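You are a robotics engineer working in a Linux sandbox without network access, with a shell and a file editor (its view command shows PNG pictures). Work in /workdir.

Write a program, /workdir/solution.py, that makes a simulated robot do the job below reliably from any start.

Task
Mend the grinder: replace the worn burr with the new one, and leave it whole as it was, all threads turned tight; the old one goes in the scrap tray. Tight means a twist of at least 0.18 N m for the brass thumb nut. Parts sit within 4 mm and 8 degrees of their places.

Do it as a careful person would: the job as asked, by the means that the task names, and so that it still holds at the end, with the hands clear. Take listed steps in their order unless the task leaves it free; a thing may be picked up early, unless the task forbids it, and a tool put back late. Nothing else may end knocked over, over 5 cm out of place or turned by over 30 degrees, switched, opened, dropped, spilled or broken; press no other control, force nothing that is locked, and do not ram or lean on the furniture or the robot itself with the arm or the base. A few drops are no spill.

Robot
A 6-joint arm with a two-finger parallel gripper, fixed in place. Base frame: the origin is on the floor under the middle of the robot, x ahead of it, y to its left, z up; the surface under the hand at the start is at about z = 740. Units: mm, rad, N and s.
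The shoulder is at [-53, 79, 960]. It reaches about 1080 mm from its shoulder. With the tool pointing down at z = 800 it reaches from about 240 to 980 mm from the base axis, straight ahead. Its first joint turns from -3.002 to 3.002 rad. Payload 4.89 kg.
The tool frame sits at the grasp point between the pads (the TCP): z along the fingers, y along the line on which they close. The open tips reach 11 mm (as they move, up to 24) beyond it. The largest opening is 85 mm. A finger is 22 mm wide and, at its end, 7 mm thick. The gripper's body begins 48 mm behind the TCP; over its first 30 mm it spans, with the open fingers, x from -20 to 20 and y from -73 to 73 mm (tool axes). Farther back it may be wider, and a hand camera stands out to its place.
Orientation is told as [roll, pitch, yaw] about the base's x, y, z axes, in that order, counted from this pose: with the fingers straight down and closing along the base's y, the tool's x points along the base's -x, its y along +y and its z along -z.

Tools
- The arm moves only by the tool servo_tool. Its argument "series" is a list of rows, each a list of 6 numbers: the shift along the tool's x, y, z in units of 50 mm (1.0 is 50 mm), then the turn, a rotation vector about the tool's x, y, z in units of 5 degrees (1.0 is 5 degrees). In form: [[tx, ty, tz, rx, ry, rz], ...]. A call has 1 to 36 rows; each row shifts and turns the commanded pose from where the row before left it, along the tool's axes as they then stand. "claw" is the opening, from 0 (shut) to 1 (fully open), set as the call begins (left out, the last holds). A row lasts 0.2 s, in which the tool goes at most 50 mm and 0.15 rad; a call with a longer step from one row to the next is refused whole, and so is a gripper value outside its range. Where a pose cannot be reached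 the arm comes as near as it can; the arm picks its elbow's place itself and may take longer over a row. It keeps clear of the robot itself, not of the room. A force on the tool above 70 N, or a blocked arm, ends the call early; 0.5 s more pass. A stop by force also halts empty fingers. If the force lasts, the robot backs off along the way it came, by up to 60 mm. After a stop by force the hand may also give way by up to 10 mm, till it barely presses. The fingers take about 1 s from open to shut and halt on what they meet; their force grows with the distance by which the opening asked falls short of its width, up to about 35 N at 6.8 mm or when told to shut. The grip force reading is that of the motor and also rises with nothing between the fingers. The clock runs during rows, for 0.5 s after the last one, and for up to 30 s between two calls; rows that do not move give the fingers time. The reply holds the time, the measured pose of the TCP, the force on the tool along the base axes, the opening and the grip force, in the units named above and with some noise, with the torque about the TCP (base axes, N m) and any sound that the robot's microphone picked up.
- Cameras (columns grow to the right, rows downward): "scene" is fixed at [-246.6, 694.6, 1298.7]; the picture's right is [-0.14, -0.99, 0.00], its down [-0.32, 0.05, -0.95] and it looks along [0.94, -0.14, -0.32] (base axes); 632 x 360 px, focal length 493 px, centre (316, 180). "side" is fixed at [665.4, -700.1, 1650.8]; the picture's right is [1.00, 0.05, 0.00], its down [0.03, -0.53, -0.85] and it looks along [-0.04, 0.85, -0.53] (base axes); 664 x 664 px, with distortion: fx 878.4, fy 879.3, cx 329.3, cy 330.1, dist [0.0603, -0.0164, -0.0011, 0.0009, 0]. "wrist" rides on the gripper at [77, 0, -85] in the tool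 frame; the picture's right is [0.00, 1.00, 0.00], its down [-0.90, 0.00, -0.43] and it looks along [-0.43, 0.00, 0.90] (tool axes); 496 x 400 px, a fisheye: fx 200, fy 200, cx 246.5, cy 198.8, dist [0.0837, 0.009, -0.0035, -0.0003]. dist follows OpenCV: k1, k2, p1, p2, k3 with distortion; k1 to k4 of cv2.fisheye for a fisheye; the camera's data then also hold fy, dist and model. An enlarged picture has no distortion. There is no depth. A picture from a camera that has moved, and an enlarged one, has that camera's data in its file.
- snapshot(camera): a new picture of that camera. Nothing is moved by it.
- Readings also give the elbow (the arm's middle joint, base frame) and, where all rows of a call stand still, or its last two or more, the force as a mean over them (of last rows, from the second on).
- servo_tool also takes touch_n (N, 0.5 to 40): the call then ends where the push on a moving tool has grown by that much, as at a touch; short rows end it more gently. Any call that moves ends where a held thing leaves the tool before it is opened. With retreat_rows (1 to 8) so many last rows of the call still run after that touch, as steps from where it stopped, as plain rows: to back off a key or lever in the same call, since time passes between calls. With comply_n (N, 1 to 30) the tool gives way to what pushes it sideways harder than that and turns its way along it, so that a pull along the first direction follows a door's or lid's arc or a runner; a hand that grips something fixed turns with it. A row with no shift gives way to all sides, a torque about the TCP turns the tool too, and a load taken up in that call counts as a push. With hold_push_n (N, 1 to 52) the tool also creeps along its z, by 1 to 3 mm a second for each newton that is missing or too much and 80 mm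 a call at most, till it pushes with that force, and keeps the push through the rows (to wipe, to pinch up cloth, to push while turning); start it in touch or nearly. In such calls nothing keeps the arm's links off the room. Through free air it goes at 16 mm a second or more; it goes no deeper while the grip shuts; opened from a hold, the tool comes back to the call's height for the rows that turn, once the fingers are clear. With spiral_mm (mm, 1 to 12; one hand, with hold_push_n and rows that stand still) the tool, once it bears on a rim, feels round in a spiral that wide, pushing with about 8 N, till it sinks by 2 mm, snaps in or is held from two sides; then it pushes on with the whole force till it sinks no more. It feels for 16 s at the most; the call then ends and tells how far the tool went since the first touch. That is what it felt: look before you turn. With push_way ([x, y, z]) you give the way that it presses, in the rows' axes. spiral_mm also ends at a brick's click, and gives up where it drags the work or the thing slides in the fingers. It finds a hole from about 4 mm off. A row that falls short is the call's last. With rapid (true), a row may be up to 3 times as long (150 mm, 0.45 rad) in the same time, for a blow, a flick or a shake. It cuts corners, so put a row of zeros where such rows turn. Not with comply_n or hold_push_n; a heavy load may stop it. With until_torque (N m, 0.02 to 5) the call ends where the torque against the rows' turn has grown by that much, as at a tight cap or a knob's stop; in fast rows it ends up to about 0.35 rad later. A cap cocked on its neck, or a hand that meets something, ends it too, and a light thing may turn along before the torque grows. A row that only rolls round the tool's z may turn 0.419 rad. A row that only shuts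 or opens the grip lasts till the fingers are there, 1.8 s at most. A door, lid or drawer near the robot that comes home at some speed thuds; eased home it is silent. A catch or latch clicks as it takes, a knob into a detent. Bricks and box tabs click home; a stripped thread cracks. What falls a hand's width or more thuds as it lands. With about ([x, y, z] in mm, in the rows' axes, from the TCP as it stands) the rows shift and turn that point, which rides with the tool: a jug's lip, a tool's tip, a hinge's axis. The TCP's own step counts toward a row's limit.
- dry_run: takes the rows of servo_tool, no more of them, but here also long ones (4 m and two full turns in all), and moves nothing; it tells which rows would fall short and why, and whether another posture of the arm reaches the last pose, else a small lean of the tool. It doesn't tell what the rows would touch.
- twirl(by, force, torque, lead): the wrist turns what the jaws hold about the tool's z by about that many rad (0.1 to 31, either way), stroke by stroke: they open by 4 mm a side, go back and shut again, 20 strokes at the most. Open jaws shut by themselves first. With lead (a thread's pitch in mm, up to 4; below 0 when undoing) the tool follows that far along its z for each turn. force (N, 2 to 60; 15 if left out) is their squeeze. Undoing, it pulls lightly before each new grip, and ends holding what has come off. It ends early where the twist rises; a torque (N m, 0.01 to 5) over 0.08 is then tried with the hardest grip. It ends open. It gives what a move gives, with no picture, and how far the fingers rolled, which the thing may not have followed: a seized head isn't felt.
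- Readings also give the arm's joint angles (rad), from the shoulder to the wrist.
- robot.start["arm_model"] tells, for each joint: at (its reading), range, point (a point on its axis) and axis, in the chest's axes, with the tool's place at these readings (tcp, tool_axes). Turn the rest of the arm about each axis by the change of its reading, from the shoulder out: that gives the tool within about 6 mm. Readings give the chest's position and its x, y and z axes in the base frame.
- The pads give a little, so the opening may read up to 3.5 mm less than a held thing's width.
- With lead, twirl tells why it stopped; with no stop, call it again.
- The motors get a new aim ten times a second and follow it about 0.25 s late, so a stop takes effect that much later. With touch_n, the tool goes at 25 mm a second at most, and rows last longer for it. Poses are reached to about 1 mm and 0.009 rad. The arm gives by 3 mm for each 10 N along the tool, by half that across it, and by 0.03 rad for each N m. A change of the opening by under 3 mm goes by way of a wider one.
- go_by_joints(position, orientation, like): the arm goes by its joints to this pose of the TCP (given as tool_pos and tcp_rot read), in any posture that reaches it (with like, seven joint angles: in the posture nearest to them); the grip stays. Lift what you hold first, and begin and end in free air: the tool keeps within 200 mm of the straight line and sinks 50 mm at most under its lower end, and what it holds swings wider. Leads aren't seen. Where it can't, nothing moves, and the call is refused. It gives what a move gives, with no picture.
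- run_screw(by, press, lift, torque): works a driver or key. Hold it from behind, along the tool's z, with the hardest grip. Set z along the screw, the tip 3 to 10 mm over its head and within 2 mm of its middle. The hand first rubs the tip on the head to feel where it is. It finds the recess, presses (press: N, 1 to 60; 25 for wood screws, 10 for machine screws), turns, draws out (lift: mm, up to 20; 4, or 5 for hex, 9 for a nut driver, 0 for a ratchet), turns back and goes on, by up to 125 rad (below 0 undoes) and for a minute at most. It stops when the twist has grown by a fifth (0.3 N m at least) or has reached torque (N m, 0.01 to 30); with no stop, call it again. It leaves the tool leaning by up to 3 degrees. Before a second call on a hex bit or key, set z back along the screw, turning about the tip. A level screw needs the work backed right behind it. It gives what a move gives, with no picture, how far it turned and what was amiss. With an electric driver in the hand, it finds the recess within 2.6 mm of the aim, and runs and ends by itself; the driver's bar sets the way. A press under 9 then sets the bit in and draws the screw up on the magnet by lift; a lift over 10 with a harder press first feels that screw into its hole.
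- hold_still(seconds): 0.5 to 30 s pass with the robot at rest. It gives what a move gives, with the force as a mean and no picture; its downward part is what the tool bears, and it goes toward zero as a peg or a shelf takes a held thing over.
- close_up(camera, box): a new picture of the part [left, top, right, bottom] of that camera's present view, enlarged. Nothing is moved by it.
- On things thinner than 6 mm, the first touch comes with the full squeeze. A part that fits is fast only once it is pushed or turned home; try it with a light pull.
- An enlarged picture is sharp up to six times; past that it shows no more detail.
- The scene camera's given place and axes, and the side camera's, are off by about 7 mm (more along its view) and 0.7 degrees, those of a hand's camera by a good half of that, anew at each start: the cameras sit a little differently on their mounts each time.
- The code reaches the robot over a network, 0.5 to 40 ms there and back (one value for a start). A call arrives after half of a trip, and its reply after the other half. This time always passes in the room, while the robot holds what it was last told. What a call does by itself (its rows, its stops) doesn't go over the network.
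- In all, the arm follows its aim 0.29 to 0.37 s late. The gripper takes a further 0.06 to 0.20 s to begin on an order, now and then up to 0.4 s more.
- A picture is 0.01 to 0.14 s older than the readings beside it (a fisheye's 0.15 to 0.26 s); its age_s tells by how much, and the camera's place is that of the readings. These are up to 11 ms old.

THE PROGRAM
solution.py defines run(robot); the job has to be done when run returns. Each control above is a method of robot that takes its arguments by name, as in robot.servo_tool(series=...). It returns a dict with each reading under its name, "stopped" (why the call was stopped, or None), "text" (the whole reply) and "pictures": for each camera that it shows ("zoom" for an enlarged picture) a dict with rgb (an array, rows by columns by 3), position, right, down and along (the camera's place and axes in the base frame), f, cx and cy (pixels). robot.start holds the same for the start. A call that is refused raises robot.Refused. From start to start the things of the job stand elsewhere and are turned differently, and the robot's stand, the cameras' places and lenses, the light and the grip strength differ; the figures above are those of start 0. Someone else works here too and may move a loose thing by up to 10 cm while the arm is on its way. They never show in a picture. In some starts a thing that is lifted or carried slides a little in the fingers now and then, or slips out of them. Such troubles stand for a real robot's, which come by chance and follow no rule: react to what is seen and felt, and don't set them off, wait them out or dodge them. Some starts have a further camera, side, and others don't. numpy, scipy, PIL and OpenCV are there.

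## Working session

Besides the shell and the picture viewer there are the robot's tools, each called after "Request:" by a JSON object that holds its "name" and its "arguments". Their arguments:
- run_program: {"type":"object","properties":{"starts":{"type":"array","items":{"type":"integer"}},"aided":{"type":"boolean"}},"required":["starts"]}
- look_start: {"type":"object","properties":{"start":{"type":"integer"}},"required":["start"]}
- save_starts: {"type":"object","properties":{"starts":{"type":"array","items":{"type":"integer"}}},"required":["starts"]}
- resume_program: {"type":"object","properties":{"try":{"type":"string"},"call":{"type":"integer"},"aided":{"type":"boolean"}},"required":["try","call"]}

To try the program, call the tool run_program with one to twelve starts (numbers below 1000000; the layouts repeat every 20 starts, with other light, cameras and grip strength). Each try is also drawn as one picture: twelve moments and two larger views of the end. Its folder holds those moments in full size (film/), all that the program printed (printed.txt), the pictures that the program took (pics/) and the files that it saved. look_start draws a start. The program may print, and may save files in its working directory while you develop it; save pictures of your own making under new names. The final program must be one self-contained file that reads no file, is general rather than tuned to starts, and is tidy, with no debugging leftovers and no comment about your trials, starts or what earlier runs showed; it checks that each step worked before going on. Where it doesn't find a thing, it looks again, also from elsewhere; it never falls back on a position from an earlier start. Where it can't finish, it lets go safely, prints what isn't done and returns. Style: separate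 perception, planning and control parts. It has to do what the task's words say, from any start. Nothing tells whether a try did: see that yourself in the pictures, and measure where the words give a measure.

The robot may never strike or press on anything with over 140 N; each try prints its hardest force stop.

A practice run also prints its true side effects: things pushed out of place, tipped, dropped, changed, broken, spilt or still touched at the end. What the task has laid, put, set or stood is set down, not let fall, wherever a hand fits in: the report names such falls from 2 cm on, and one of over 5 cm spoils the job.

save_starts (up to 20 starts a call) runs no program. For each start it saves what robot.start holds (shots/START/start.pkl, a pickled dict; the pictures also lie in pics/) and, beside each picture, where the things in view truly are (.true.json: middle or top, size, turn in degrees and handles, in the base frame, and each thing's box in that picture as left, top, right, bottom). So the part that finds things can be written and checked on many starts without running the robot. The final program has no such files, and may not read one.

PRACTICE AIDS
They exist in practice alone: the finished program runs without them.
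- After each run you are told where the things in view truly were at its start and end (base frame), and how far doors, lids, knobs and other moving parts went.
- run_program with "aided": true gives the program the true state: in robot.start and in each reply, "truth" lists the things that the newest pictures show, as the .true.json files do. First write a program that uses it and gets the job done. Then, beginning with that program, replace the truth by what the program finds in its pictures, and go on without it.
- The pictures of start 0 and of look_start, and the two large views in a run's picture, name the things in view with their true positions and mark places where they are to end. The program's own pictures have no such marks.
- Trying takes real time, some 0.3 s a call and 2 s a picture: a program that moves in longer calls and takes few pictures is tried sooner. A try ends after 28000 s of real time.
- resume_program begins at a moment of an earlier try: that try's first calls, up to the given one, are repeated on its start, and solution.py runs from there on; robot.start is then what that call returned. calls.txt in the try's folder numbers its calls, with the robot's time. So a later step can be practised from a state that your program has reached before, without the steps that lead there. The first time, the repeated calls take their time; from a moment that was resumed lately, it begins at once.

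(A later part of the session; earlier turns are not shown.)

```bash
cd /workdir && cat src/d_models.py src/e_detect.py
```

```text
# =============================================================================
# What the things look like. Each has its origin under its middle, and z up.
# =============================================================================

TABLE_HEIGHT = 740.0
THREAD_PITCH = 1.25
TIGHT_TORQUE = 0.18


def rectangle(x0, x1, y0, y1, z):
    return [(x0, y0, z), (x1, y0, z), (x1, y1, z), (x0, y1, z), (x0, y0, z)]


@dataclass(eq=False)
class Part:
    name: str
    shape: Shape
    seat: float             # its foot over the table, when fitted
    entry: float            # how far above the seat it first meets the grinder
    tips: float             # the fingertips over its foot, when gripped from above
    width: float            # between the pads, when gripped
    opening: float          # of the fingers, to pass it
    proof: float            # the share of its edges that must show, for it to count as seen
    play: float = 0.8       # how far off the shaft it may seem when fitted
    offset: float = 0.0     # of the grip from its axis
    facets: int = 24        # the number of directions from which it can be gripped
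    period: float = 0.0     # the turn after which it sits the same; 0 if any turn will do
    keyed: bool = False     # whether its turn can be seen
    rests: tuple = (0,)     # the tilts, in degrees, at which it can lie still
    waist: float = None     # the height of a band by which it can be gripped in any attitude
    warm: bool = None       # brown or brass (True) or steel (False), where that tells it apart

    @property
    def radius(self):
        return self.shape.corners[:, 0].max()

    @property
    def height(self):
        return self.shape.corners[:, 1].max()

    @property
    def lean(self):
        """How far it may lean when it is let go, and still come to stand."""
        return 0.55 * np.arctan2(self.shape.corners[1, 0], self.height / 2)

    def middle(self, pose):
        return pose.apply(UP * self.height / 2)

    def extent(self, pose):
        """The heights of its lowest and its highest point."""
        r, z = self.shape.corners.T
        along, across = pose.p[2] + z * np.cos(pose.tilt), r * np.sin(pose.tilt)
        return (along - across).min(), (along + across).max()

    def resting(self, R, spot):
        """Its pose when turned by R, with its middle over the spot and its lowest point on that level."""
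        pose = Pose(spot - R @ UP * self.height / 2, R)
        return pose.shifted(UP * (spot[2] - self.extent(pose)[0]))

    def nearest_rest(self, pose):
        return min(np.radians(self.rests), key=lambda tilt: abs(tilt - pose.tilt))

    def settled(self, pose, level):
        """The pose that it is likely to take when let go over that level."""
        tilt = self.nearest_rest(pose)
        axis = heading(bearing(pose.axis)) * np.sin(tilt) + UP * np.cos(tilt)
        return self.resting(swing(pose.axis, axis) @ pose.R, at_height(self.middle(pose), level))

    def solid(self, pose):
        return Turned(pose, self.shape.profile)


BURR_SHAPE = Shape([(4.5, 0), (18, 0), (18, 6), (16.4, 14), (12, 24), (4.5, 24), (4.5, 0)],
                   rims=[0, 1, 4, 5], soft=[2, 3], spacing=1.2)
BURR = dict(shape=BURR_SHAPE, seat=115, entry=46, tips=2, width=35, opening=47, proof=0.55,
            rests=(0, 114, 180), waist=6)
WORN_BURR = Part('worn burr', warm=True, **BURR)
NEW_BURR = Part('new burr', warm=False, **BURR)
AUGER = Part(
    'auger',
    Shape([(4.4, 0), (11, 0), (11, 12), (4.4, 12), (4.4, 0)], rims=[0, 1, 2, 3],
          lobes={0: 0.25, 1: 0.6, 2: 0.6, 3: 0.25}, spacing=1.0),
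    seat=139, entry=22, tips=2, width=21.4, opening=38, proof=0.55, facets=6, period=np.pi / 3, keyed=True,
    rests=(0, 90), waist=6, warm=False)
NUT = Part(
    'thumb nut',
    Shape([(4.5, 0), (8, 0), (8, 3), (13.9, 3.2), (13.9, 14.7), (4.6, 15), (4.5, 0)],
          rims=[0, 1, 3, 4, 5], spacing=1.2),
    seat=151, entry=10, tips=4, width=27, opening=42, proof=0.55, play=0.0, rests=(0, 90, 180), waist=9, warm=True)
CARRIER = Part(
    'ring carrier',
    Shape([(16.5, 0), (36, 0), (36, 7), (45, 7), (45, 12), (28, 12), (28, 23), (22, 23), (22, 33.5),
           (20.5, 35), (16.5, 35), (16.5, 0)], rims=[4, 5, 6, 10], soft=[1, 3, 8, 9],
          lines=[rectangle(35, 50, -5, 5, 13), rectangle(-50, -35, -5, 5, 13)], spacing=2.0),
    seat=117, entry=49, tips=25, width=44, opening=62, proof=0.4, play=2.3, period=np.pi, keyed=True,
    rests=(0, 136, 180))
HOPPER = Part(
    'hopper',
    Shape([(22.3, 0), (26, 0), (26, 15), (50, 60), (50, 85), (47, 85), (47, 61), (20.7, 12.5),
           (22.3, 12), (22.3, 0)], rims=[0, 4, 5, 7], soft=[1, 3]),
    seat=140, entry=26, tips=67, width=4, opening=26, proof=0.4, play=2.6, offset=48.2, period=2 * np.pi,
    rests=(0, 68, 180), waist=75)
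LID = Part(
    'lid',
    Shape([(0, 0), (46, 0), (46, 7), (50.8, 7.7), (50.8, 9.9), (11, 11.5), (11.5, 26.5), (10, 28), (0, 28)],
          rims=[5], soft=[1, 3, 4, 6, 7]),
    seat=218, entry=7, tips=13, width=23, opening=45, proof=0.5, play=3.3, period=2 * np.pi, rests=(0, 156))

COVERS = [LID, HOPPER, CARRIER, NUT, AUGER]

# The grinder's origin is under its shaft; its slots lie along x and its front looks along -y.
BODY_TOP = rectangle(-54, 54, -54, 54, 106)
GRINDER_BODY = Shape(lines=[BODY_TOP, [(-56.5, -60, 8), (-56.5, -116, 8), (56.5, -116, 8), (56.5, -60, 8)]])
GRINDER_TOP = Shape(
    [(0, 106), (46.8, 106), (46.8, 123), (38, 123), (38, 112), (20.8, 112), (20.8, 115), (4, 115), (4, 160),
     (3.1, 161), (0, 161)], rims=[2, 3, 6, 9], spacing=2.0,
    lines=[BODY_TOP] + [[(38 * a, 7.4 * b, 123), (46 * a, 8.6 * b, 123)] for a in (-1, 1) for b in (-1, 1)])
TRAY = Shape(lines=[[(-55, 49.5 * side, 27), (55, 49.5 * side, 27)] for side in (-1, 1)]
             + [[(64.5 * side, -40, 27), (64.5 * side, 40, 27)] for side in (-1, 1)])
TRAY_FLOOR = 4.0
CARD = Shape(lines=[[(-210, 0, 1), (210, 0, 1), (210, 152, 266), (-210, 152, 266), (-210, 0, 1)]], spacing=8.0)


def grinder_solids(pose):
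    return [Block(pose, (-55, -55, 0), (55, 55, 108)), Block(pose, (-57, -116, 0), (57, 57, 10)),
            Block(pose, (-16, -90, 30), (16, -55, 85)), Turned(pose, GRINDER_TOP.profile)]


def tray_solids(pose):
    return [Block(pose, (-65, -50, 0), (65, 50, TRAY_FLOOR))] \
        + [Block(pose, (-65, 46 * side, 0), (65, 50 * side, 28)) for side in (-1, 1)] \
        + [Block(pose, (61 * side, -50, 0), (65 * side, 50, 28)) for side in (-1, 1)]


def card_solids(pose):
    return [Block(pose @ Pose(R=turn(EX * np.arctan2(266, 152))), (-210, 0, -165), (210, 308, 0))]


FULL_OPENING = 85.0
TOOL_DOWN = np.diag([-1.0, 1.0, -1.0])
CAMERA_PLACE = np.array([77.0, 0, -85])
CAMERA_BLOCK = (38, -20, -130), (100, 20, -82)


def tip_reach(width):
    """How far the fingertips stand beyond the TCP."""
    return np.sqrt(57.15 ** 2 - (width / 2 - 5.3) ** 2) - 32.85


def hand_blocks(tool, width):
    """The four pieces of the two fingertips, then the rest of the hand but for its camera."""
    y, z = width / 2, tip_reach(width)
    finger = [((-11, y, z - 7), (11, y + 7, z)), ((-11, y, z - 41), (11, y + 13, z - 7)),
              ((-14, y, z - 55), (14, y + 32, z - 41)), ((-20, 0, -100), (20, min(75, y + 55), min(z - 55, -40)))]
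    return [Block(tool, np.multiply(low, (1, side, 1)), np.multiply(high, (1, side, 1)))
            for low, high in finger for side in (-1, 1)] \
        + [Block(tool, (-36, -36, -280), (36, 36, -100)), Block(tool, (-54, -17, -125), (-31, 17, -83))]


class Scene:
    """What is believed of the table and the things on it."""

    def __init__(self):
        self.level = TABLE_HEIGHT
        self.table = self.grinder = self.tray = self.card = self.missing = None
        self.poses = {}
        self.turns = {}

    def seat(self, part):
        return self.grinder @ Pose.level(UP * part.seat, self.turns.get(part, 0.0))

    def move_grinder(self, pose):
        """Takes the grinder to be at this pose, with all that sits on it."""
        for part, old in self.poses.items():
            if self.on_axis(part, old):
                self.poses[part] = pose @ self.grinder.inverse() @ old
        self.grinder = pose

    def solids(self, but=None):
        fixed = [(self.grinder, grinder_solids), (self.tray, tray_solids), (self.card, card_solids)]
        return [solid for pose, build in fixed if pose for solid in build(pose)] \
            + [part.solid(pose) for part, pose in self.poses.items() if part is not but]

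    def distance(self, points, but=None):
        """From each point to the nearest thing that stands on the table."""
        nearest = np.full(points.shape[:-1], 1e3)
        for solid in self.solids(but):
            nearest = np.minimum(nearest, solid.distance(points))
        return nearest

    def screens(self):
        """What hides parts that lie behind it."""
        return [Block(self.grinder, (-52, -52, 0), (52, 52, 102))] if self.grinder else []

    @property
    def berth(self):
        """The further room that the hand keeps from everything, since a missing part may lie on it."""
        return 2 * self.missing.radius if self.missing else 0.0

    def on_axis(self, part, pose):
        return apart(part.middle(pose), self.grinder.p) < 8 and pose.p[2] > self.level + 100

    def seated(self, part, pose):
        return (self.on_axis(part, pose) and abs(pose.p[2] - self.level - part.seat) < 2.5
                and pose.tilt < np.radians(4))

    def corrected(self, part, pose):
        """The pose, rid of the errors that the part's seat or the table rules out."""
        if self.seated(part, pose):
            return Pose.level(at_height(pose.p, self.level + part.seat), pose.yaw)
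        return pose.shifted(UP * max(0, self.level - part.extent(pose)[0]))

    def twisted(self, part, pose):
        return part.keyed and abs(wrap(pose.yaw - self.seat(part).yaw, part.period)) > np.radians(6)

    def on_table(self, part, pose):
        return part.extent(pose)[0] < self.level + 15

    def in_tray(self, point):
        return self.tray is not None and (np.abs(self.tray.local(point))[:2] < (58, 43)).all()

    def floor(self, point):
        """The height of what a small thing at this point would rest on."""
        q = self.grinder.local(point)
        if np.abs(q[:2]).max() < 55:
            return self.level + (114 if np.hypot(q[0], q[1]) < 38 else 108)
        if abs(q[0]) < 57 and -116 < q[1] < 0:
            return self.level + 10
        return self.level + TRAY_FLOOR * self.in_tray(point)


# =============================================================================
# Perception: finding the things
# =============================================================================

ON_LEVEL = freedom([3 * EX, 3 * EY])
SLIDING = freedom([3 * EX, 3 * EY], [0.05 * UP])


def square(reach, step):
    return grid(span(reach, step), span(reach, step), [0])


def ground_points(view, pixels, z):
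    """Where the rays through these pixels meet the level z, and whether they do so nearby."""
    xy = (np.asarray(pixels, float) - view.middle) / view.focal
    if view.fisheye:
        a = np.linspace(0, 1.5, 60)
        bent = a * np.polyval([*view.lens[::-1], 1], a * a)
        xy = unit(xy) * np.tan(np.interp(np.linalg.norm(xy, axis=1), bent, a))[:, None]
    rays = unit(np.c_[xy, np.ones(len(xy))]) @ view.camera.R.T
    lengths = (z - view.camera.p[2]) / np.minimum(rays[:, 2], -1e-3)
    return view.camera.p + rays * lengths[:, None], lengths < 2000


def spot_red_body(views, level):
    """Rough places of red things of about the grinder's size, the likeliest first."""
    places = []
    for view in views:
        red, green, blue = cv2.GaussianBlur(view.rgb, (0, 0), 1).astype(float).transpose(2, 0, 1)
        mask = (red > 1.8 * green) & (red > 1.8 * blue) & (green < 1.45 * blue + 4) & (red > 40)
        mask = cv2.morphologyEx(mask.astype(np.uint8), cv2.MORPH_CLOSE, np.ones((7, 7), np.uint8))
        _, _, stats, centres = cv2.connectedComponentsWithStats(mask)
        points, near = ground_points(view, centres, level + 60)
        for point, area in zip(points[1:][near[1:]], stats[1:, cv2.CC_STAT_AREA][near[1:]]):
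            size = area / view.scale(point) ** 2
            if 2000 < size < 30000 and 250 < apart(point, 0) < 1100:
                places.append((size, at_height(point, level)))
    return [place for _, place in sorted(places, key=lambda entry: -entry[0])]


def find_fixture(shape, views, around, shifts, step, yaws):
    """The pose and support of a thing that stands level, at one of these shifts and turns."""
    best = None
    for _, pose in scan(shape, [Pose.level(around, yaw) for yaw in yaws], views, shifts, step)[:3]:
        pose = refine(shape, pose, views, SLIDING * 3, 1.5 * step)
        found = support(shape, pose, views), pose
        best = found if best is None or found[0] > best[0] else best
    return best


def calibrate(views, lid, mount):
    """The wrist camera's true mount and the lid's pose, from views of the lid from all sides."""
    misfits = []
    for view in views:
        pose = scan(LID.shape, [lid], [view], square(16, 2), 2)[0][1]
        pose = refine(LID.shape, pose, [view], freedom(4 * np.eye(3)), 4.0)
        misfits.append(match_edges(LID.shape, pose, [view], 0.6))

    def place(x):
        trial = mount @ Pose(3 * x[:3], turn(0.006 * x[3:6]))
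        for view in views:
            view.camera = view.tool @ trial
        return trial, lid.shifted(x[6:] * [20, 20, 1])

    def misfit(x, softness):
        pose = place(x)[1]
        return np.concatenate([each(pose) for each in misfits]) / softness

    x = np.zeros(9)
    for softness in (30, 8, 2):
        x = solve(lambda trial: misfit(trial, softness), x)
    for reach in (1.0, 0.5):
        misfits = [match_edges(LID.shape, place(x)[1], views, reach)]
        x = solve(lambda trial: misfit(trial, 1), x)
    return place(x)


class TableMap:
    """Where the table shows bare, on a grid round the grinder."""

    STEP = 5.0

    def __init__(self, views, middle):
        self.origin = middle - 800 * FLAT
        cells = np.arange(0, 1600, self.STEP)
        self.points = (self.origin + grid(cells, cells, [0])).reshape(len(cells), len(cells), 3)
        near = apart(self.points, middle) < 250
        self.bare = np.zeros(near.shape, bool)
        colours = []
        for view in views:
            uv = view.project(self.points)
            calm = (view.tensor(1.0)[0][..., 0] < 0.02 ** 2) & (view.rgb.max(2) > 60)
            patches = view.sample(ndimage.label(ndimage.binary_opening(calm))[0], uv) * view.shows(uv)
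            seen = patches == np.bincount(patches[near & (patches > 0)], minlength=2).argmax()
            self.bare |= seen & (patches > 0)
            colours.append(view.sample(view.rgb, uv[seen & near]))
        self.warmth = warmth(np.vstack(colours))
        whole = np.zeros(near.shape, np.uint8)
        cv2.fillConvexPoly(whole, cv2.convexHull(np.argwhere(self.bare)[:, ::-1].astype(np.int32)), 1)
        self._to_edge = ndimage.distance_transform_edt(whole) * self.STEP
        self._to_clutter = ndimage.distance_transform_edt(self.bare) * self.STEP

    def _look_up(self, image, points):
        at = np.clip(np.rint((points - self.origin)[..., :2] / self.STEP), 0, len(image) - 1).astype(int)
        return image[at[..., 0], at[..., 1]]

    def to_edge(self, points):
        return self._look_up(self._to_edge, points)

    def to_clutter(self, points):
        return self._look_up(self._to_clutter, points)

    def cells(self, every):
        points = self.points[::every, ::every].reshape(-1, 3)
        return points[self.to_edge(points) > 0]


def warmth(colours):
    """How much redder than blue these colours are."""
    colours = colours.astype(float) + 5
    return float(np.median(np.log(colours[:, 0] / colours[:, 2])))


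def find_on_table(shape, views, scene, every, yaws, proof):
    """The pose of a fixture anywhere on the table, or None."""
    cells = scene.table.cells(every)
    cells = cells[(apart(cells, scene.grinder.p) > 110) & (scene.table.to_clutter(cells) < 20)]
    quality, pose = find_fixture(shape, views, scene.grinder.p, (cells - scene.grinder.p) * FLAT,
                                 every * TableMap.STEP, scene.grinder.yaw + np.radians(yaws))
    return pose if quality > proof else None


def cover(view, solids, margin):
    """The pixels on which these solids show."""
    mask = np.zeros(view.size[::-1], np.uint8)
    for solid in solids:
        points = solid.points(20)
        points = points[view.camera.local(points)[:, 2] > 20]
        if len(points) > 2:
            outline = np.clip(view.project(points), -8000, 8000).astype(np.int32)
            cv2.fillConvexPoly(mask, cv2.convexHull(outline), 1)
    return ndimage.distance_transform_edt(mask == 0) < margin if mask.any() else mask > 0


def strange_spots(view, scene, part):
    """Places on the table where the view shows a thing that is not accounted for, the most like the part first."""
    free = ~cover(view, [*scene.solids(but=part), *view.screens], 6)
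    weighted = np.dstack([np.log(view.rgb + 20.0), np.ones(free.shape)]) * free[..., None]
    fine, coarse = [blurred[..., :3] / (blurred[..., 3:] + 1e-6)
                    for blurred in (cv2.GaussianBlur(weighted, (0, 0), blur) for blur in (1.2, 4))]
    busy = free & (np.abs(fine - coarse).max(2) > 0.03)
    points, near = ground_points(view, np.argwhere(busy)[:, ::-1], scene.level)
    busy[busy] = near & (scene.table.to_edge(points) > 15)
    busy = ndimage.binary_fill_holes(ndimage.binary_closing(busy, iterations=4))
    labels, count = ndimage.label(ndimage.binary_opening(busy, np.ones((7, 7))))
    spots = []
    for label in range(1, count + 1):
        points = ground_points(view, np.argwhere(labels == label)[:, ::-1], scene.level + part.height / 2)[0]
        (x, y), sides, _ = cv2.minAreaRect(points[:, :2].astype(np.float32))
        spots.append((np.abs(np.log(np.divide(sides, 2 * part.radius + 6))).max(), np.array([x, y, scene.level])))
    return [spot for misfit, spot in sorted(spots, key=lambda entry: entry[0]) if misfit < 1]


def attitudes(part, spot, yaw=0.0):
    """The poses in which a part can lie still on a spot, closely enough spaced for a scan."""
    poses = []
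    for tilt in np.radians(part.rests):
        level = np.isclose(np.sin(tilt), 0)
        spins = [yaw] if not part.keyed else np.arange(0, part.period, np.pi / 12) if level else [np.pi / 6]
        for way in [0.0] if level else np.radians(np.arange(0, 360, 15)):
            poses += [part.resting(turn(UP * way) @ turn(EX * tilt) @ turn(UP * spin), spot) for spin in spins]
    return poses


def fit_resting(part, pose, views, reach):
    """Fits a part that keeps its height and its tilt."""
    turns = [0.1 * UP] * bool(part.keyed or np.sin(pose.tilt) > 0.2)
    return refine(part.shape, pose, views, freedom([3 * EX, 3 * EY], turns), reach)


def or_better(part, pose, views, leeway):
    """The support and the pose as it is, or fitted with more leeway if that is clearly better."""
    freer = refine(part.shape, pose, views, leeway, 3.0)
    plain, better = support(part.shape, pose, views), support(part.shape, freer, views)
    differs = angle(freer.axis, pose.axis) > np.radians(2) or np.linalg.norm(freer.p - pose.p) > 1.5
    return (better, freer) if differs and better > plain + 0.06 else (plain, pose)


def right_colour(part, pose, views, scene):
    if part.warm is None:
        return True
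    patch = pose.apply(UP * part.height * 0.7 + square(0.5 * part.radius, 1.0))
    colours = np.vstack([view.sample(view.rgb, view.project(patch)) for view in views])
    return (warmth(colours) - scene.table.warmth > 0.22) == part.warm


def find_part(part, guesses, views, scene, reach):
    """The support and pose of a part that lies within reach of one of the guessed poses."""
    step = 1.0 if part.radius < 30 and reach < 16 else 2.0
    fits = [fit_resting(part, pose, views, 1.5 * step)
            for _, pose in scan(part.shape, guesses, views, square(reach, step), step)[:4]]
    fits = [pose for pose in fits if right_colour(part, pose, views, scene)]
    if not fits:
        return 0.0, None
    pose = max(fits, key=lambda fit: support(part.shape, fit, views))
    turns = [0.05 * pose.R[:, 0], 0.05 * pose.R[:, 1]] + [0.1 * pose.axis] * part.keyed
    return or_better(part, pose, views, freedom(3 * np.eye(3), turns))


def find_in_hand(part, pose, view):
    """The support and pose of a held part, which may have slid or tipped between the pads."""
    x, y, z = view.tool.R.T
    slides = grid(span(5, 1), [0], np.arange(-4.0, 13)) @ view.tool.R.T
    spins = span(0.15, 0.05) if part.keyed else [0]
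    pose = scan(part.shape, [pose @ Pose.level((0, 0, 0), a) for a in spins], [view], slides, 1.0)[0][1]
    shifts, spin = [2 * x, y, 2 * z], [0.05 * pose.axis] * part.keyed
    pose = refine(part.shape, pose, [view], freedom(shifts, spin), 1.5)
    return or_better(part, pose, [view], freedom(shifts, spin + [0.1 * x, 0.1 * y]))
```

```bash
cd /workdir && cat src/f_planning.py src/g_control.py
```

```text
# =============================================================================
# Planning
# =============================================================================

TIP_MARGIN, HAND_MARGIN, TRAVEL_MARGIN = 0.5, 6.0, 12.0
LINK_RADIUS = 50.0
ELBOW_CORNER = (20, -70)  # behind and to the right of this, the elbow meets the robot's own body
PITCHES = np.radians(np.arange(-55, 60, 5))


def reaching(point, yaw=0.0, lean=0.0):
    """Tool axes with the fingers down, leaning away from the base; yaw 0 has the camera nearest it."""
    return turn(UP * bearing(point)) @ turn(-EY * lean) @ turn(UP * yaw) @ TOOL_DOWN


@lru_cache(maxsize=None)
def hand_points(width):
    """Points of the hand in the tool's frame, and the room that each needs."""
    blocks = hand_blocks(Pose(), width) + [Block(Pose(), *CAMERA_BLOCK)]
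    tips = np.vstack([block.points(7) for block in blocks[:4]])
    rest = np.vstack([block.points(20) for block in blocks[4:]])
    return np.vstack([tips, rest]), np.r_[np.full(len(tips), TIP_MARGIN), np.full(len(rest), HAND_MARGIN)]


def arch(heights):
    """The lowest curve with no dips that passes over these heights."""
    heights = np.array(heights, float)
    for start in range(len(heights) - 2):
        slopes = (heights[start + 1:] - heights[start]) / np.arange(1, len(heights) - start)
        heights[start + 1] = heights[start] + slopes.max()
    return heights


def grips(part, pose):
    """Tool poses that hold a part: from above if it stands, else across its waist."""
    reach = tip_reach(part.width)
    if pose.tilt < 0.6:
        for spin in circle(part.facets):
            R = pose.R @ turn(UP * spin) @ TOOL_DOWN
            yield Pose(pose.apply(UP * (part.tips + reach)) - R[:, 1] * part.offset, R)
    elif part.waist:
        for way in bearing(pose.axis) + circle(2 if np.sin(pose.tilt) > 0.3 else 8):
            for pitch in PITCHES:
                R = turn(UP * way) @ turn(EY * pitch) @ TOOL_DOWN
                tool = Pose(pose.apply(UP * part.waist) - R[:, 2] * (reach - 5), R)
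                if not part.offset:
                    yield tool
                elif angle(tool.axis, -pose.axis) < 0.7:
                    yield from (tool.shifted(R[:, 1] * part.offset * side) for side in (-1, 1))


def seat_goals(scene, part):
    """The goals (see Planner.delivery) that fit a part to the grinder, turned as it was."""
    turns = circle(round(2 * np.pi / part.period) if part.period else 24)
    return lambda grip: [[scene.seat(part) @ Pose.level((0, 0, 0), a) for a in turns]]


def rest_goals(part, spots, tilt):
    """The goals (see Planner.delivery) that leave a part on one of the spots, lying at that tilt."""
    most_lean = part.lean if np.sin(tilt) < 0.1 else np.radians(15)

    def goals(grip):
        held = [Pose(R=turn(EY * pitch) @ TOOL_DOWN @ grip.R) for pitch in PITCHES]
        held = [pose for pose in held if abs(pose.tilt - tilt) < most_lean]
        for pose in sorted(held, key=lambda pose: abs(pose.tilt - tilt))[:7]:
            steep = abs((pose.R @ grip.R.T)[2, 2]) < 0.9
            for spot in spots:
                for gap in (0, 4, 8) if steep else (0,):
                    yield [part.resting(turn(UP * way) @ pose.R, spot + UP * gap) for way in circle(12)]
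    return goals


class Kinematics:
    """The arm's joints, from the robot's own model of them."""

    def __init__(self, start):
        model = start['arm_model']
        chest = Pose(start['chest position'], np.transpose(start['chest axes']))
        self.real = np.linalg.norm(model['axis'], axis=1) > 0.5
        self.points = chest.apply(model['point'])[self.real]
        self.axes = (model['axis'] @ chest.R.T)[self.real]
        self.home = np.array(model['at'])[self.real]
        self.low, self.high = np.array(model['range'])[self.real].T
        self.tool = chest @ Pose(model['tcp'], np.transpose(model['tool_axes']))

    def chain(self, angles):
        """A point and the axis of each joint, and the tool's pose."""
        moved, points, axes = Pose(), [], []
        for point, axis, change in zip(self.points, self.axes, angles - self.home):
            points.append(moved.apply(point))
            axes.append(moved.R @ axis)
            moved = moved @ Pose().turned(turn(axis * change), point)
        return np.array(points), np.array(axes), moved @ self.tool

    def angles(self, goal, near):
        """The joint angles of a tool pose in the posture near those given; None if out of range."""
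        angles = near.copy()
        for _ in range(25):
            points, axes, tool = self.chain(angles)
            error = np.r_[(goal.p - tool.p) / 500, turn_between(tool.R, goal.R)]
            if np.abs(error).max() < 1e-3:
                angles[-1] = wrap(angles[-1])
                in_range = ((angles > self.low + 0.2) & (angles < self.high - 0.2)).all()
                return angles if in_range and (points[2, :2] > ELBOW_CORNER).any() else None
            slopes = np.c_[np.cross(axes, tool.p - points) / 500, axes]
            step = np.linalg.solve(slopes @ slopes.T + 1e-4 * np.eye(6), slopes @ error)
            angles += step / max(1, 2 * np.abs(step).max())
        return None

    def links(self, angles):
        """Points along the middle of the arm, from the elbow to the wrist."""
        points, axes, _ = self.chain(angles)
        corners = [*points[2:5], points[4] + axes[4] * ((points[5] - points[4]) @ axes[4])]
        return np.vstack([np.linspace(a, b, 8) for a, b in zip(corners, corners[1:])])


class Planner:
    """Chooses grips, places, viewpoints and routes that are in reach and clear of the scene."""

    def __init__(self, scene, kinematics):
        self.scene, self.kinematics = scene, kinematics

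    def posture(self, tool):
        near = self.kinematics.home.copy()
        near[0] += wrap(bearing(tool.p) - bearing(self.kinematics.tool.p))
        return self.kinematics.angles(tool, near)

    def within_reach(self, tool):
        """The tool pose, moved away from the robot if the elbow needs that."""
        options = (tool.shifted(unit(tool.p * FLAT) * out) for out in range(0, 300, 20))
        return next((option for option in options if self.posture(option) is not None), tool)

    def cost(self, tool, widths, but=None, rise=0.0, give=0.0):
        """How crowded and twisted a tool pose is, as is the way up from it; infinite if impossible.

        give is how much higher the tool may stop, where it goes down by touch.
        """
        points, margins = map(np.concatenate, zip(*[hand_points(round(width)) for width in widths]))
        points, margins = tool.apply(points) + UP * give, margins + self.scene.berth
        angles = self.posture(tool) if (points[:, 2] - margins).min() > self.scene.level else None
        if angles is None or (rise and self.kinematics.angles(tool.shifted(UP * rise), angles) is None):
            return np.inf
        links = self.kinematics.links(angles)
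        points = np.vstack([points, points + UP * rise / 2, links])
        margins = np.r_[margins, margins, np.full(len(links), LINK_RADIUS + HAND_MARGIN)]
        spare = (self.scene.distance(points, but) - margins).min()
        if spare < 0 or links[:, 2].min() < self.scene.level + LINK_RADIUS + HAND_MARGIN:
            return np.inf
        return max(0, 20 - spare) + 3 * abs(angles[-1]) + 20 * angle(tool.axis, -UP) ** 2

    def delivery(self, part, grip, goals):
        """The tool pose that puts a held part at a goal, or None.

        goals(grip) gives groups of equally good poses of the part, the best group first.
        """
        for group in goals(grip):
            tools = [goal @ grip.inverse() for goal in group]
            costs = [self.cost(tool, (part.width, part.opening), part, 60, 2) for tool in tools]
            if np.isfinite(min(costs)):
                return tools[np.argmin(costs)]
        return None

    def pickup(self, part, goals):
        """The best tool pose to take a part by, so that it can be put at a goal; or None."""
        pose = self.scene.poses[part]
        if self.scene.on_axis(part, pose) and pose.tilt < 0.6:
            pose = Pose.level(pose.p, pose.yaw)
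        options = [(self.cost(tool, (part.width, part.opening), part, 60), tool) for tool in grips(part, pose)]
        for cost, tool in sorted(options, key=lambda option: option[0]):
            if np.isfinite(cost) and self.delivery(part, tool.inverse() @ pose, goals):
                return tool
        return None

    def free_spots(self, part, near):
        """A few well separated places on the bare table with room round them, the nearest first."""
        scene = self.scene
        cells = scene.table.cells(4)
        room = np.min([self.scene.distance(cells + UP * z, part) for z in (5, 45)], axis=0)
        if part is not NEW_BURR and NEW_BURR in scene.poses:
            room = np.minimum(room, apart(cells, scene.poses[NEW_BURR].p) - 60)
        cells = cells[(room > part.radius + 65) & (scene.table.to_clutter(cells) > part.radius + 20)
                      & (scene.table.to_edge(cells) > part.radius + 100) & (np.abs(apart(cells, 0) - 640) < 220)]
        spots = []
        for cell in cells[np.argsort(apart(cells, near))]:
            if len(spots) < 4 and all(apart(cell, spot) > 120 for spot in spots):
                spots.append(at_height(cell, scene.level))
        return spots

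    def tray_spots(self):
        """Places on the tray's floor, from its middle toward the robot."""
        tray = self.scene.tray
        toward = unit(tray.local(at_height(tray.p * 0, tray.p[2])))
        return [tray.apply(share * toward * (34, 22, 0) + UP * TRAY_FLOOR) for share in (0, 0.6, 1)]

    def vantage(self, point, distance, slant, asides=(0,), yaws=(0, -0.8, 0.8, -1.6, 1.6)):
        """Tool poses, shifted aside from one another, whose camera sees the point from about that far.

        The line of sight leans by slant from the tool's z toward the fingers.
        """
        sight = np.array([-np.sin(slant), 0, np.cos(slant)])
        for farther, lean, yaw in product((0, 30, 80, 150, 230), (0, 0.2, 0.4, 0.6), yaws):
            R, target = reaching(point, yaw, lean), CAMERA_PLACE + (distance + farther) * sight
            tools = [Pose(point - R @ (target + EY * aside), R) for aside in asides]
            if all(self.sees(tool, point) and self.cost(tool, (FULL_OPENING,)) < 16 + 20 * lean ** 2 for tool in tools):
                return tools
        raise Setback('there is no place to look from')

    def sees(self, tool, point):
        return not any(block.crossed(point, tool.apply(CAMERA_PLACE)) for block in self.scene.screens())

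    def route(self, start, goal, outline):
        """Poses that take the outline (points in the tool's frame) in a low arch from over start to over goal."""
        options = []
        for bulge in (0, 60, 120, 200):
            poses = self._over(self._between(start, goal, bulge), outline)
            options.append((sum(self.posture(pose) is None for pose in poses[1:-1:2]), poses))
            if options[-1][0] == 0:
                break
        return min(options, key=lambda option: option[0])[1]

    def _between(self, start, goal, bulge):
        """Poses from start to goal that bulge away from the robot, and turn the way the wrist can."""
        ends = self.posture(start), self.posture(goal)
        count = 2 + int(max(apart(start.p, goal.p) / 10, np.linalg.norm(turn_between(start.R, goal.R)) / 0.1))
        poses = [start.toward(goal, share) for share in np.linspace(0, 1, count)]
        if ends[0] is not None and ends[1] is not None and abs(ends[0][-1] - ends[1][-1]) > 1.5:
            shares = np.linspace(0, 1, max(count, 30))
            poses = [Pose(start.toward(goal, share).p, self.kinematics.chain(angles)[2].R)
                     for share, angles in zip(shares, np.linspace(*ends, len(shares)))]
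            poses[0], poses[-1] = start, goal
        bulges = min(bulge, apart(start.p, goal.p) / 2) * np.sin(np.linspace(0, np.pi, len(poses)))
        return [pose.shifted(unit(pose.p * FLAT) * out) for pose, out in zip(poses, bulges)]

    def _over(self, poses, outline):
        """The poses, raised until the outline and the wrist are clear of everything."""
        scene = self.scene
        swept = np.array([pose.apply(outline) for pose in poses])
        wrists = np.array([self._wrist(pose) for pose in poses])
        headroom = 60 if apart(poses[0].p, poses[-1].p) > 80 else TRAVEL_MARGIN
        lifts = np.maximum(scene.level + max(headroom, scene.berth) - swept[..., 2].min(1), 0)
        while True:
            lifts = arch(lifts)
            rise = lifts[:, None, None] * UP
            room = np.minimum(scene.distance(swept + rise).min(1), scene.distance(wrists + rise).min(1) - LINK_RADIUS)
            short = TRAVEL_MARGIN + scene.berth - room
            if short.max() <= 0:
                return [pose.shifted(UP * lift) for pose, lift in zip(poses, lifts)]
            lifts += np.maximum(short, 3) * (short > 0)

    def _wrist(self, tool):
        angles = self.posture(tool)
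        return np.tile(tool.apply(UP * -250), (16, 1)) if angles is None else self.kinematics.links(angles)[8:]


# =============================================================================
# Control
# =============================================================================

ROW_SHIFT, ROW_TURN, MOST_ROWS = 50.0, np.radians(5), 36
STILL = [0.0] * 6


def paced(poses, step):
    """A pose for each row along a chain of poses, at most step apart, starting and ending slowly."""
    marks = np.cumsum([0] + [max(np.linalg.norm(b.p - a.p) / step, np.linalg.norm(turn_between(a.R, b.R)) / 0.13)
                             for a, b in zip(poses, poses[1:])])
    if marks[-1] < 0.1 / step:
        return []
    rows = np.arange(int(marks[-1]) + 4)
    speeds = np.minimum(1, np.minimum((rows + 1) / 2.5, (len(rows) - rows) / 4))
    places = np.interp(np.cumsum(speeds) / speeds.sum() * marks[-1], marks, np.arange(len(poses)))
    links = np.minimum(places.astype(int), len(poses) - 2)
    return [poses[link].toward(poses[link + 1], place - link) for link, place in zip(links, places)]


class Arm:
    """Moves the tool through poses, and keeps the commanded pose (aim) and the latest readings."""

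    def __init__(self, robot):
        self.robot = robot
        self._read(robot.start)
        self.aim = self.pose

    def _read(self, reply):
        self.pose = Pose(reply['tool_pos'], Rotation.from_euler('xyz', reply['tcp_rot']).as_matrix() @ TOOL_DOWN)
        self.width, self.stopped = reply['width'], reply['stopped'] or ''

    def _send(self, rows, **options):
        self._read(self.robot.servo_tool(series=rows, **options))
        if self.stopped or 'hold_push_n' in options:
            self.aim = self.pose
        if 'left the tool' in self.stopped:
            raise Dropped('the part slipped out of the fingers')
        if 'passed its limit' in self.stopped or (self.stopped and set(options) <= {'claw'}):
            raise Setback('the arm was stopped: ' + self.stopped)

    def follow(self, poses, rest=2, **options):
        """One row for each pose, then rows at rest; ends early at a stop that the options ask for."""
        poses = list(poses) + [poses[-1] if poses else self.aim] * rest
        for first in range(0, len(poses), MOST_ROWS):
            rows = []
            for pose in poses[first:first + MOST_ROWS]:
                shift, twist = self.aim.local(pose.p), turn_between(self.aim.R, pose.R) @ self.aim.R
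                shift, twist = shift * (np.linalg.norm(shift) > 0.1), twist * (np.linalg.norm(twist) > 0.002)
                rows.append([*(shift / ROW_SHIFT).tolist(), *(twist / ROW_TURN).tolist()])
                self.aim = self.aim @ Pose(shift, turn(twist))
            self._send(rows, **options)
            if self.stopped:
                return

    def move(self, poses, **options):
        """Follows poses through free air. The arm's error is mostly chance, so little of it is taken as bias."""
        self.follow(poses, **options)
        error = self.pose.p - self.aim.p
        if np.linalg.norm(error) > 8:
            self.aim = self.pose
            raise Setback('the arm fell short of its pose')
        self.aim = self.aim.toward(self.pose, 0.15)

    def advance(self, way, length, touch, step):
        """Goes straight along a direction; tells whether a touch of that many N stopped it."""
        start = self.aim
        gone = np.cumsum(np.minimum(step, 1 + 0.4 * np.arange(length + 1)))
        self.follow([start.shifted(way * each) for each in [*gone[gone < length], length]], touch_n=touch)
        if self.stopped:
            self.aim = start.shifted(way * ((self.pose.p - start.p) @ way))
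        return bool(self.stopped)

    def probe(self, height, touch, step=2.0):
        """Goes straight up or down to a height, or until a touch."""
        rise = height - self.aim.p[2]
        return self.advance(UP * np.sign(rise), abs(rise), touch, step)

    def fingers(self, opening):
        self._send([STILL], claw=opening / FULL_OPENING)

    def feel_for_hole(self):
        self._send([STILL] * 3, hold_push_n=8, spiral_mm=3)

    def roll_pressing(self, by, push, **options):
        """Rolls about the tool's z, clockwise from above, while pushing along it."""
        count = int(abs(by) / 0.135) + 1
        self._send([[0.0] * 5 + [by / count / ROW_TURN]] * count + [STILL] * 2, hold_push_n=push, **options)

    def twirl(self, direction, torque):
        """Screws what is between the fingers down (1) or up (-1); returns the robot's account of it."""
        reply = self.robot.twirl(by=31 * direction, force=20, torque=torque, lead=THREAD_PITCH * direction)
        self._read(reply)
        self.aim = self.pose
        return reply['text']


class Camera:
    """The wrist camera."""

    def __init__(self, robot, arm, scene):
        self.robot, self.arm, self.scene = robot, arm, scene
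        self.sample = robot.start['pictures']['wrist']
        self.mount = arm.pose.inverse() @ View(self.sample).camera

    def _view(self, picture):
        tool = self.arm.pose
        return View(picture, tool, self.mount, hand_blocks(tool, self.arm.width) + self.scene.screens())

    def snapshot(self):
        return self._view(self.robot.snapshot(camera='wrist')['pictures']['wrist'])

    def zoom(self, point, radius):
        """An enlarged view of what lies within the radius of the point."""
        whole = self._view(self.sample)
        half = np.clip(radius * whole.scale(point), 20, 120)
        centre = np.clip(whole.project(point), half, whole.size - half)
        box = np.rint([centre - half, centre + half]).astype(int).ravel().tolist()
        return self._view(self.robot.close_up(camera='wrist', box=box)['pictures']['zoom'])


class Hand:
    """Takes, carries, sets down, fits and screws parts. grip is the held part's pose in the tool's frame."""

    def __init__(self, arm, camera, planner, scene):
        self.arm, self.camera, self.planner, self.scene = arm, camera, planner, scene
        self.held = self.grip = None

    def travel(self, goal, opening=FULL_OPENING):
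        """Up, over all that is in the way, and down to the goal; empty fingers take the opening on the way."""
        arm = self.arm
        outline = [hand_points(round(arm.width))[0],
                   self.held.solid(self.grip).points(12) if self.held else hand_points(round(opening))[0]]
        way = self.planner.route(arm.aim, goal, np.vstack(outline))
        rise, onward = paced([arm.aim, way[0]], 15), paced(way, 25 if self.held else 40) + paced([way[-1], goal], 15)
        if self.held or abs(arm.width - opening) < 3:
            arm.move(rise + onward)
        else:
            arm.follow(rise, rest=0)
            arm.move(onward, claw=opening / FULL_OPENING)
        self._check_width()

    def _check_width(self):
        if self.held and abs(self.arm.width - self.held.width) > 5:
            raise Dropped(f'the {self.held.name} is not between the fingers')

    def take(self, part, tool):
        """Comes in to the tool pose along the fingers, and grips the part."""
        fingertips = tool.apply(UP * tip_reach(part.opening))
        back = ((fingertips - part.solid(self.scene.poses[part]).points()) @ tool.axis).max() + 8
        hover = tool.shifted(-back * tool.axis)
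        self.travel(hover.shifted(UP * 8), part.opening)
        self.arm.move(paced([self.arm.aim, hover], 6))
        length = (tool.p - self.arm.aim.p) @ tool.axis
        if self.arm.advance(tool.axis, length, 6, 3.0) and (tool.p - self.arm.pose.p) @ tool.axis > 1.5:
            self.arm.advance(-tool.axis, length, 15, 3.0)
            raise Setback(f'the fingers met something short of the {part.name}')
        self.arm.fingers(0)
        if abs(self.arm.width - part.width) > 4:
            self.arm.fingers(part.opening)
            raise Setback(f'the fingers missed the {part.name}')
        self.held, self.grip = part, tool.inverse() @ self.scene.poses.pop(part)

    def held_pose(self):
        return self.arm.pose @ self.grip

    def lift(self):
        """Draws the held part off the grinder or the table; tells whether it came free."""
        part, pose, start = self.held, self.held_pose(), self.arm.aim.p[2]
        rise = self.scene.seat(part).p[2] + part.entry - pose.p[2] if self.scene.on_axis(part, pose) else 0
        if self.arm.probe(start + max(rise, 0) + 8, 8, 4.0):
            self.arm.probe(start, 15)
            return False
        self._check_width()
        return True

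    def release(self):
        """Opens the fingers, and notes where the part is likely to lie."""
        part, pose, scene = self.held, self.held_pose(), self.scene
        if not scene.on_axis(part, pose):
            pose = part.settled(pose, scene.floor(part.middle(pose)))
        scene.poses[part], self.held = scene.corrected(part, pose), None
        self.arm.fingers(part.opening)

    def _delivery(self, goals):
        tool = self.planner.delivery(self.held, self.grip, goals)
        if tool is None:
            raise Setback(f'there is no clear way to put the {self.held.name} down')
        return tool

    def bring(self, goals, entry=0.0):
        """Carries the held part to just over where it will touch; returns the tool's height at the goal."""
        part = self.held
        self.travel(self._delivery(goals).shifted(UP * (entry + 16)))
        pose = self.held_pose()
        view = self.camera.zoom(part.middle(pose), 1.25 * part.radius + 10)
        quality, pose = find_in_hand(part, pose, view)
        if quality > 0.75 * part.proof:
            self.grip = view.tool.inverse() @ pose
        tool = self._delivery(goals)
        hover = tool.shifted(UP * (entry + 5))
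        if apart(hover.p, self.arm.aim.p) > 6 or np.linalg.norm(turn_between(hover.R, self.arm.aim.R)) > 0.1:
            self.travel(hover.shifted(UP * 11))
        self.arm.move(paced([self.arm.aim, hover], 6))
        return tool.p[2]

    def set_down(self, goals):
        height = self.bring(goals)
        for touch in (3, 6):
            self.arm.probe(height - 8, touch, 1.5)
            if self.arm.pose.p[2] < height + 4:
                return self.release()
        raise Setback(f'something is under the {self.held.name}')

    def insert(self, goals):
        """Lowers the held part onto its seat, feeling for the way where it catches."""
        part = self.held
        for _ in range(2):
            height = self.bring(goals, part.entry)
            for catch in range(4):
                if catch:
                    self.arm.feel_for_hole()
                if not self.arm.probe(height - 7, 5):
                    raise Setback(f'there is no seat under the {part.name}')
                if self.arm.pose.p[2] < height + 2.5:
                    return self.release()
            self.lift()
        raise Setback(f'the {part.name} does not go down to its seat')

    def unscrew(self):
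        """Turns the held nut up its thread; tells whether it came off and is still held."""
        if 'still held' not in self.arm.twirl(-1, 0.6):
            return False
        self.arm.fingers(0)
        return self.lift()

    def start_thread(self, goals):
        """Sets the held nut on the shaft, turns it back till it lies true, then on until it holds."""
        for _ in range(3):
            height = self.bring(goals, NUT.entry)
            self.arm.probe(height, 3, 1.0)
            if self.arm.pose.p[2] > height + NUT.entry:
                self.arm.feel_for_hole()
            self.arm.roll_pressing(-2.1, 4)
            self.arm.roll_pressing(4.5, 4, until_torque=0.25)
            if not self.lift():
                return self.release()
        raise Setback('the thumb nut does not catch its thread')

    def tighten(self):
        """Screws the held nut home; tells whether the twist rose to tight."""
        return any('rose to the torque' in self.arm.twirl(1, 1.7 * TIGHT_TORQUE) for _ in range(3))
```

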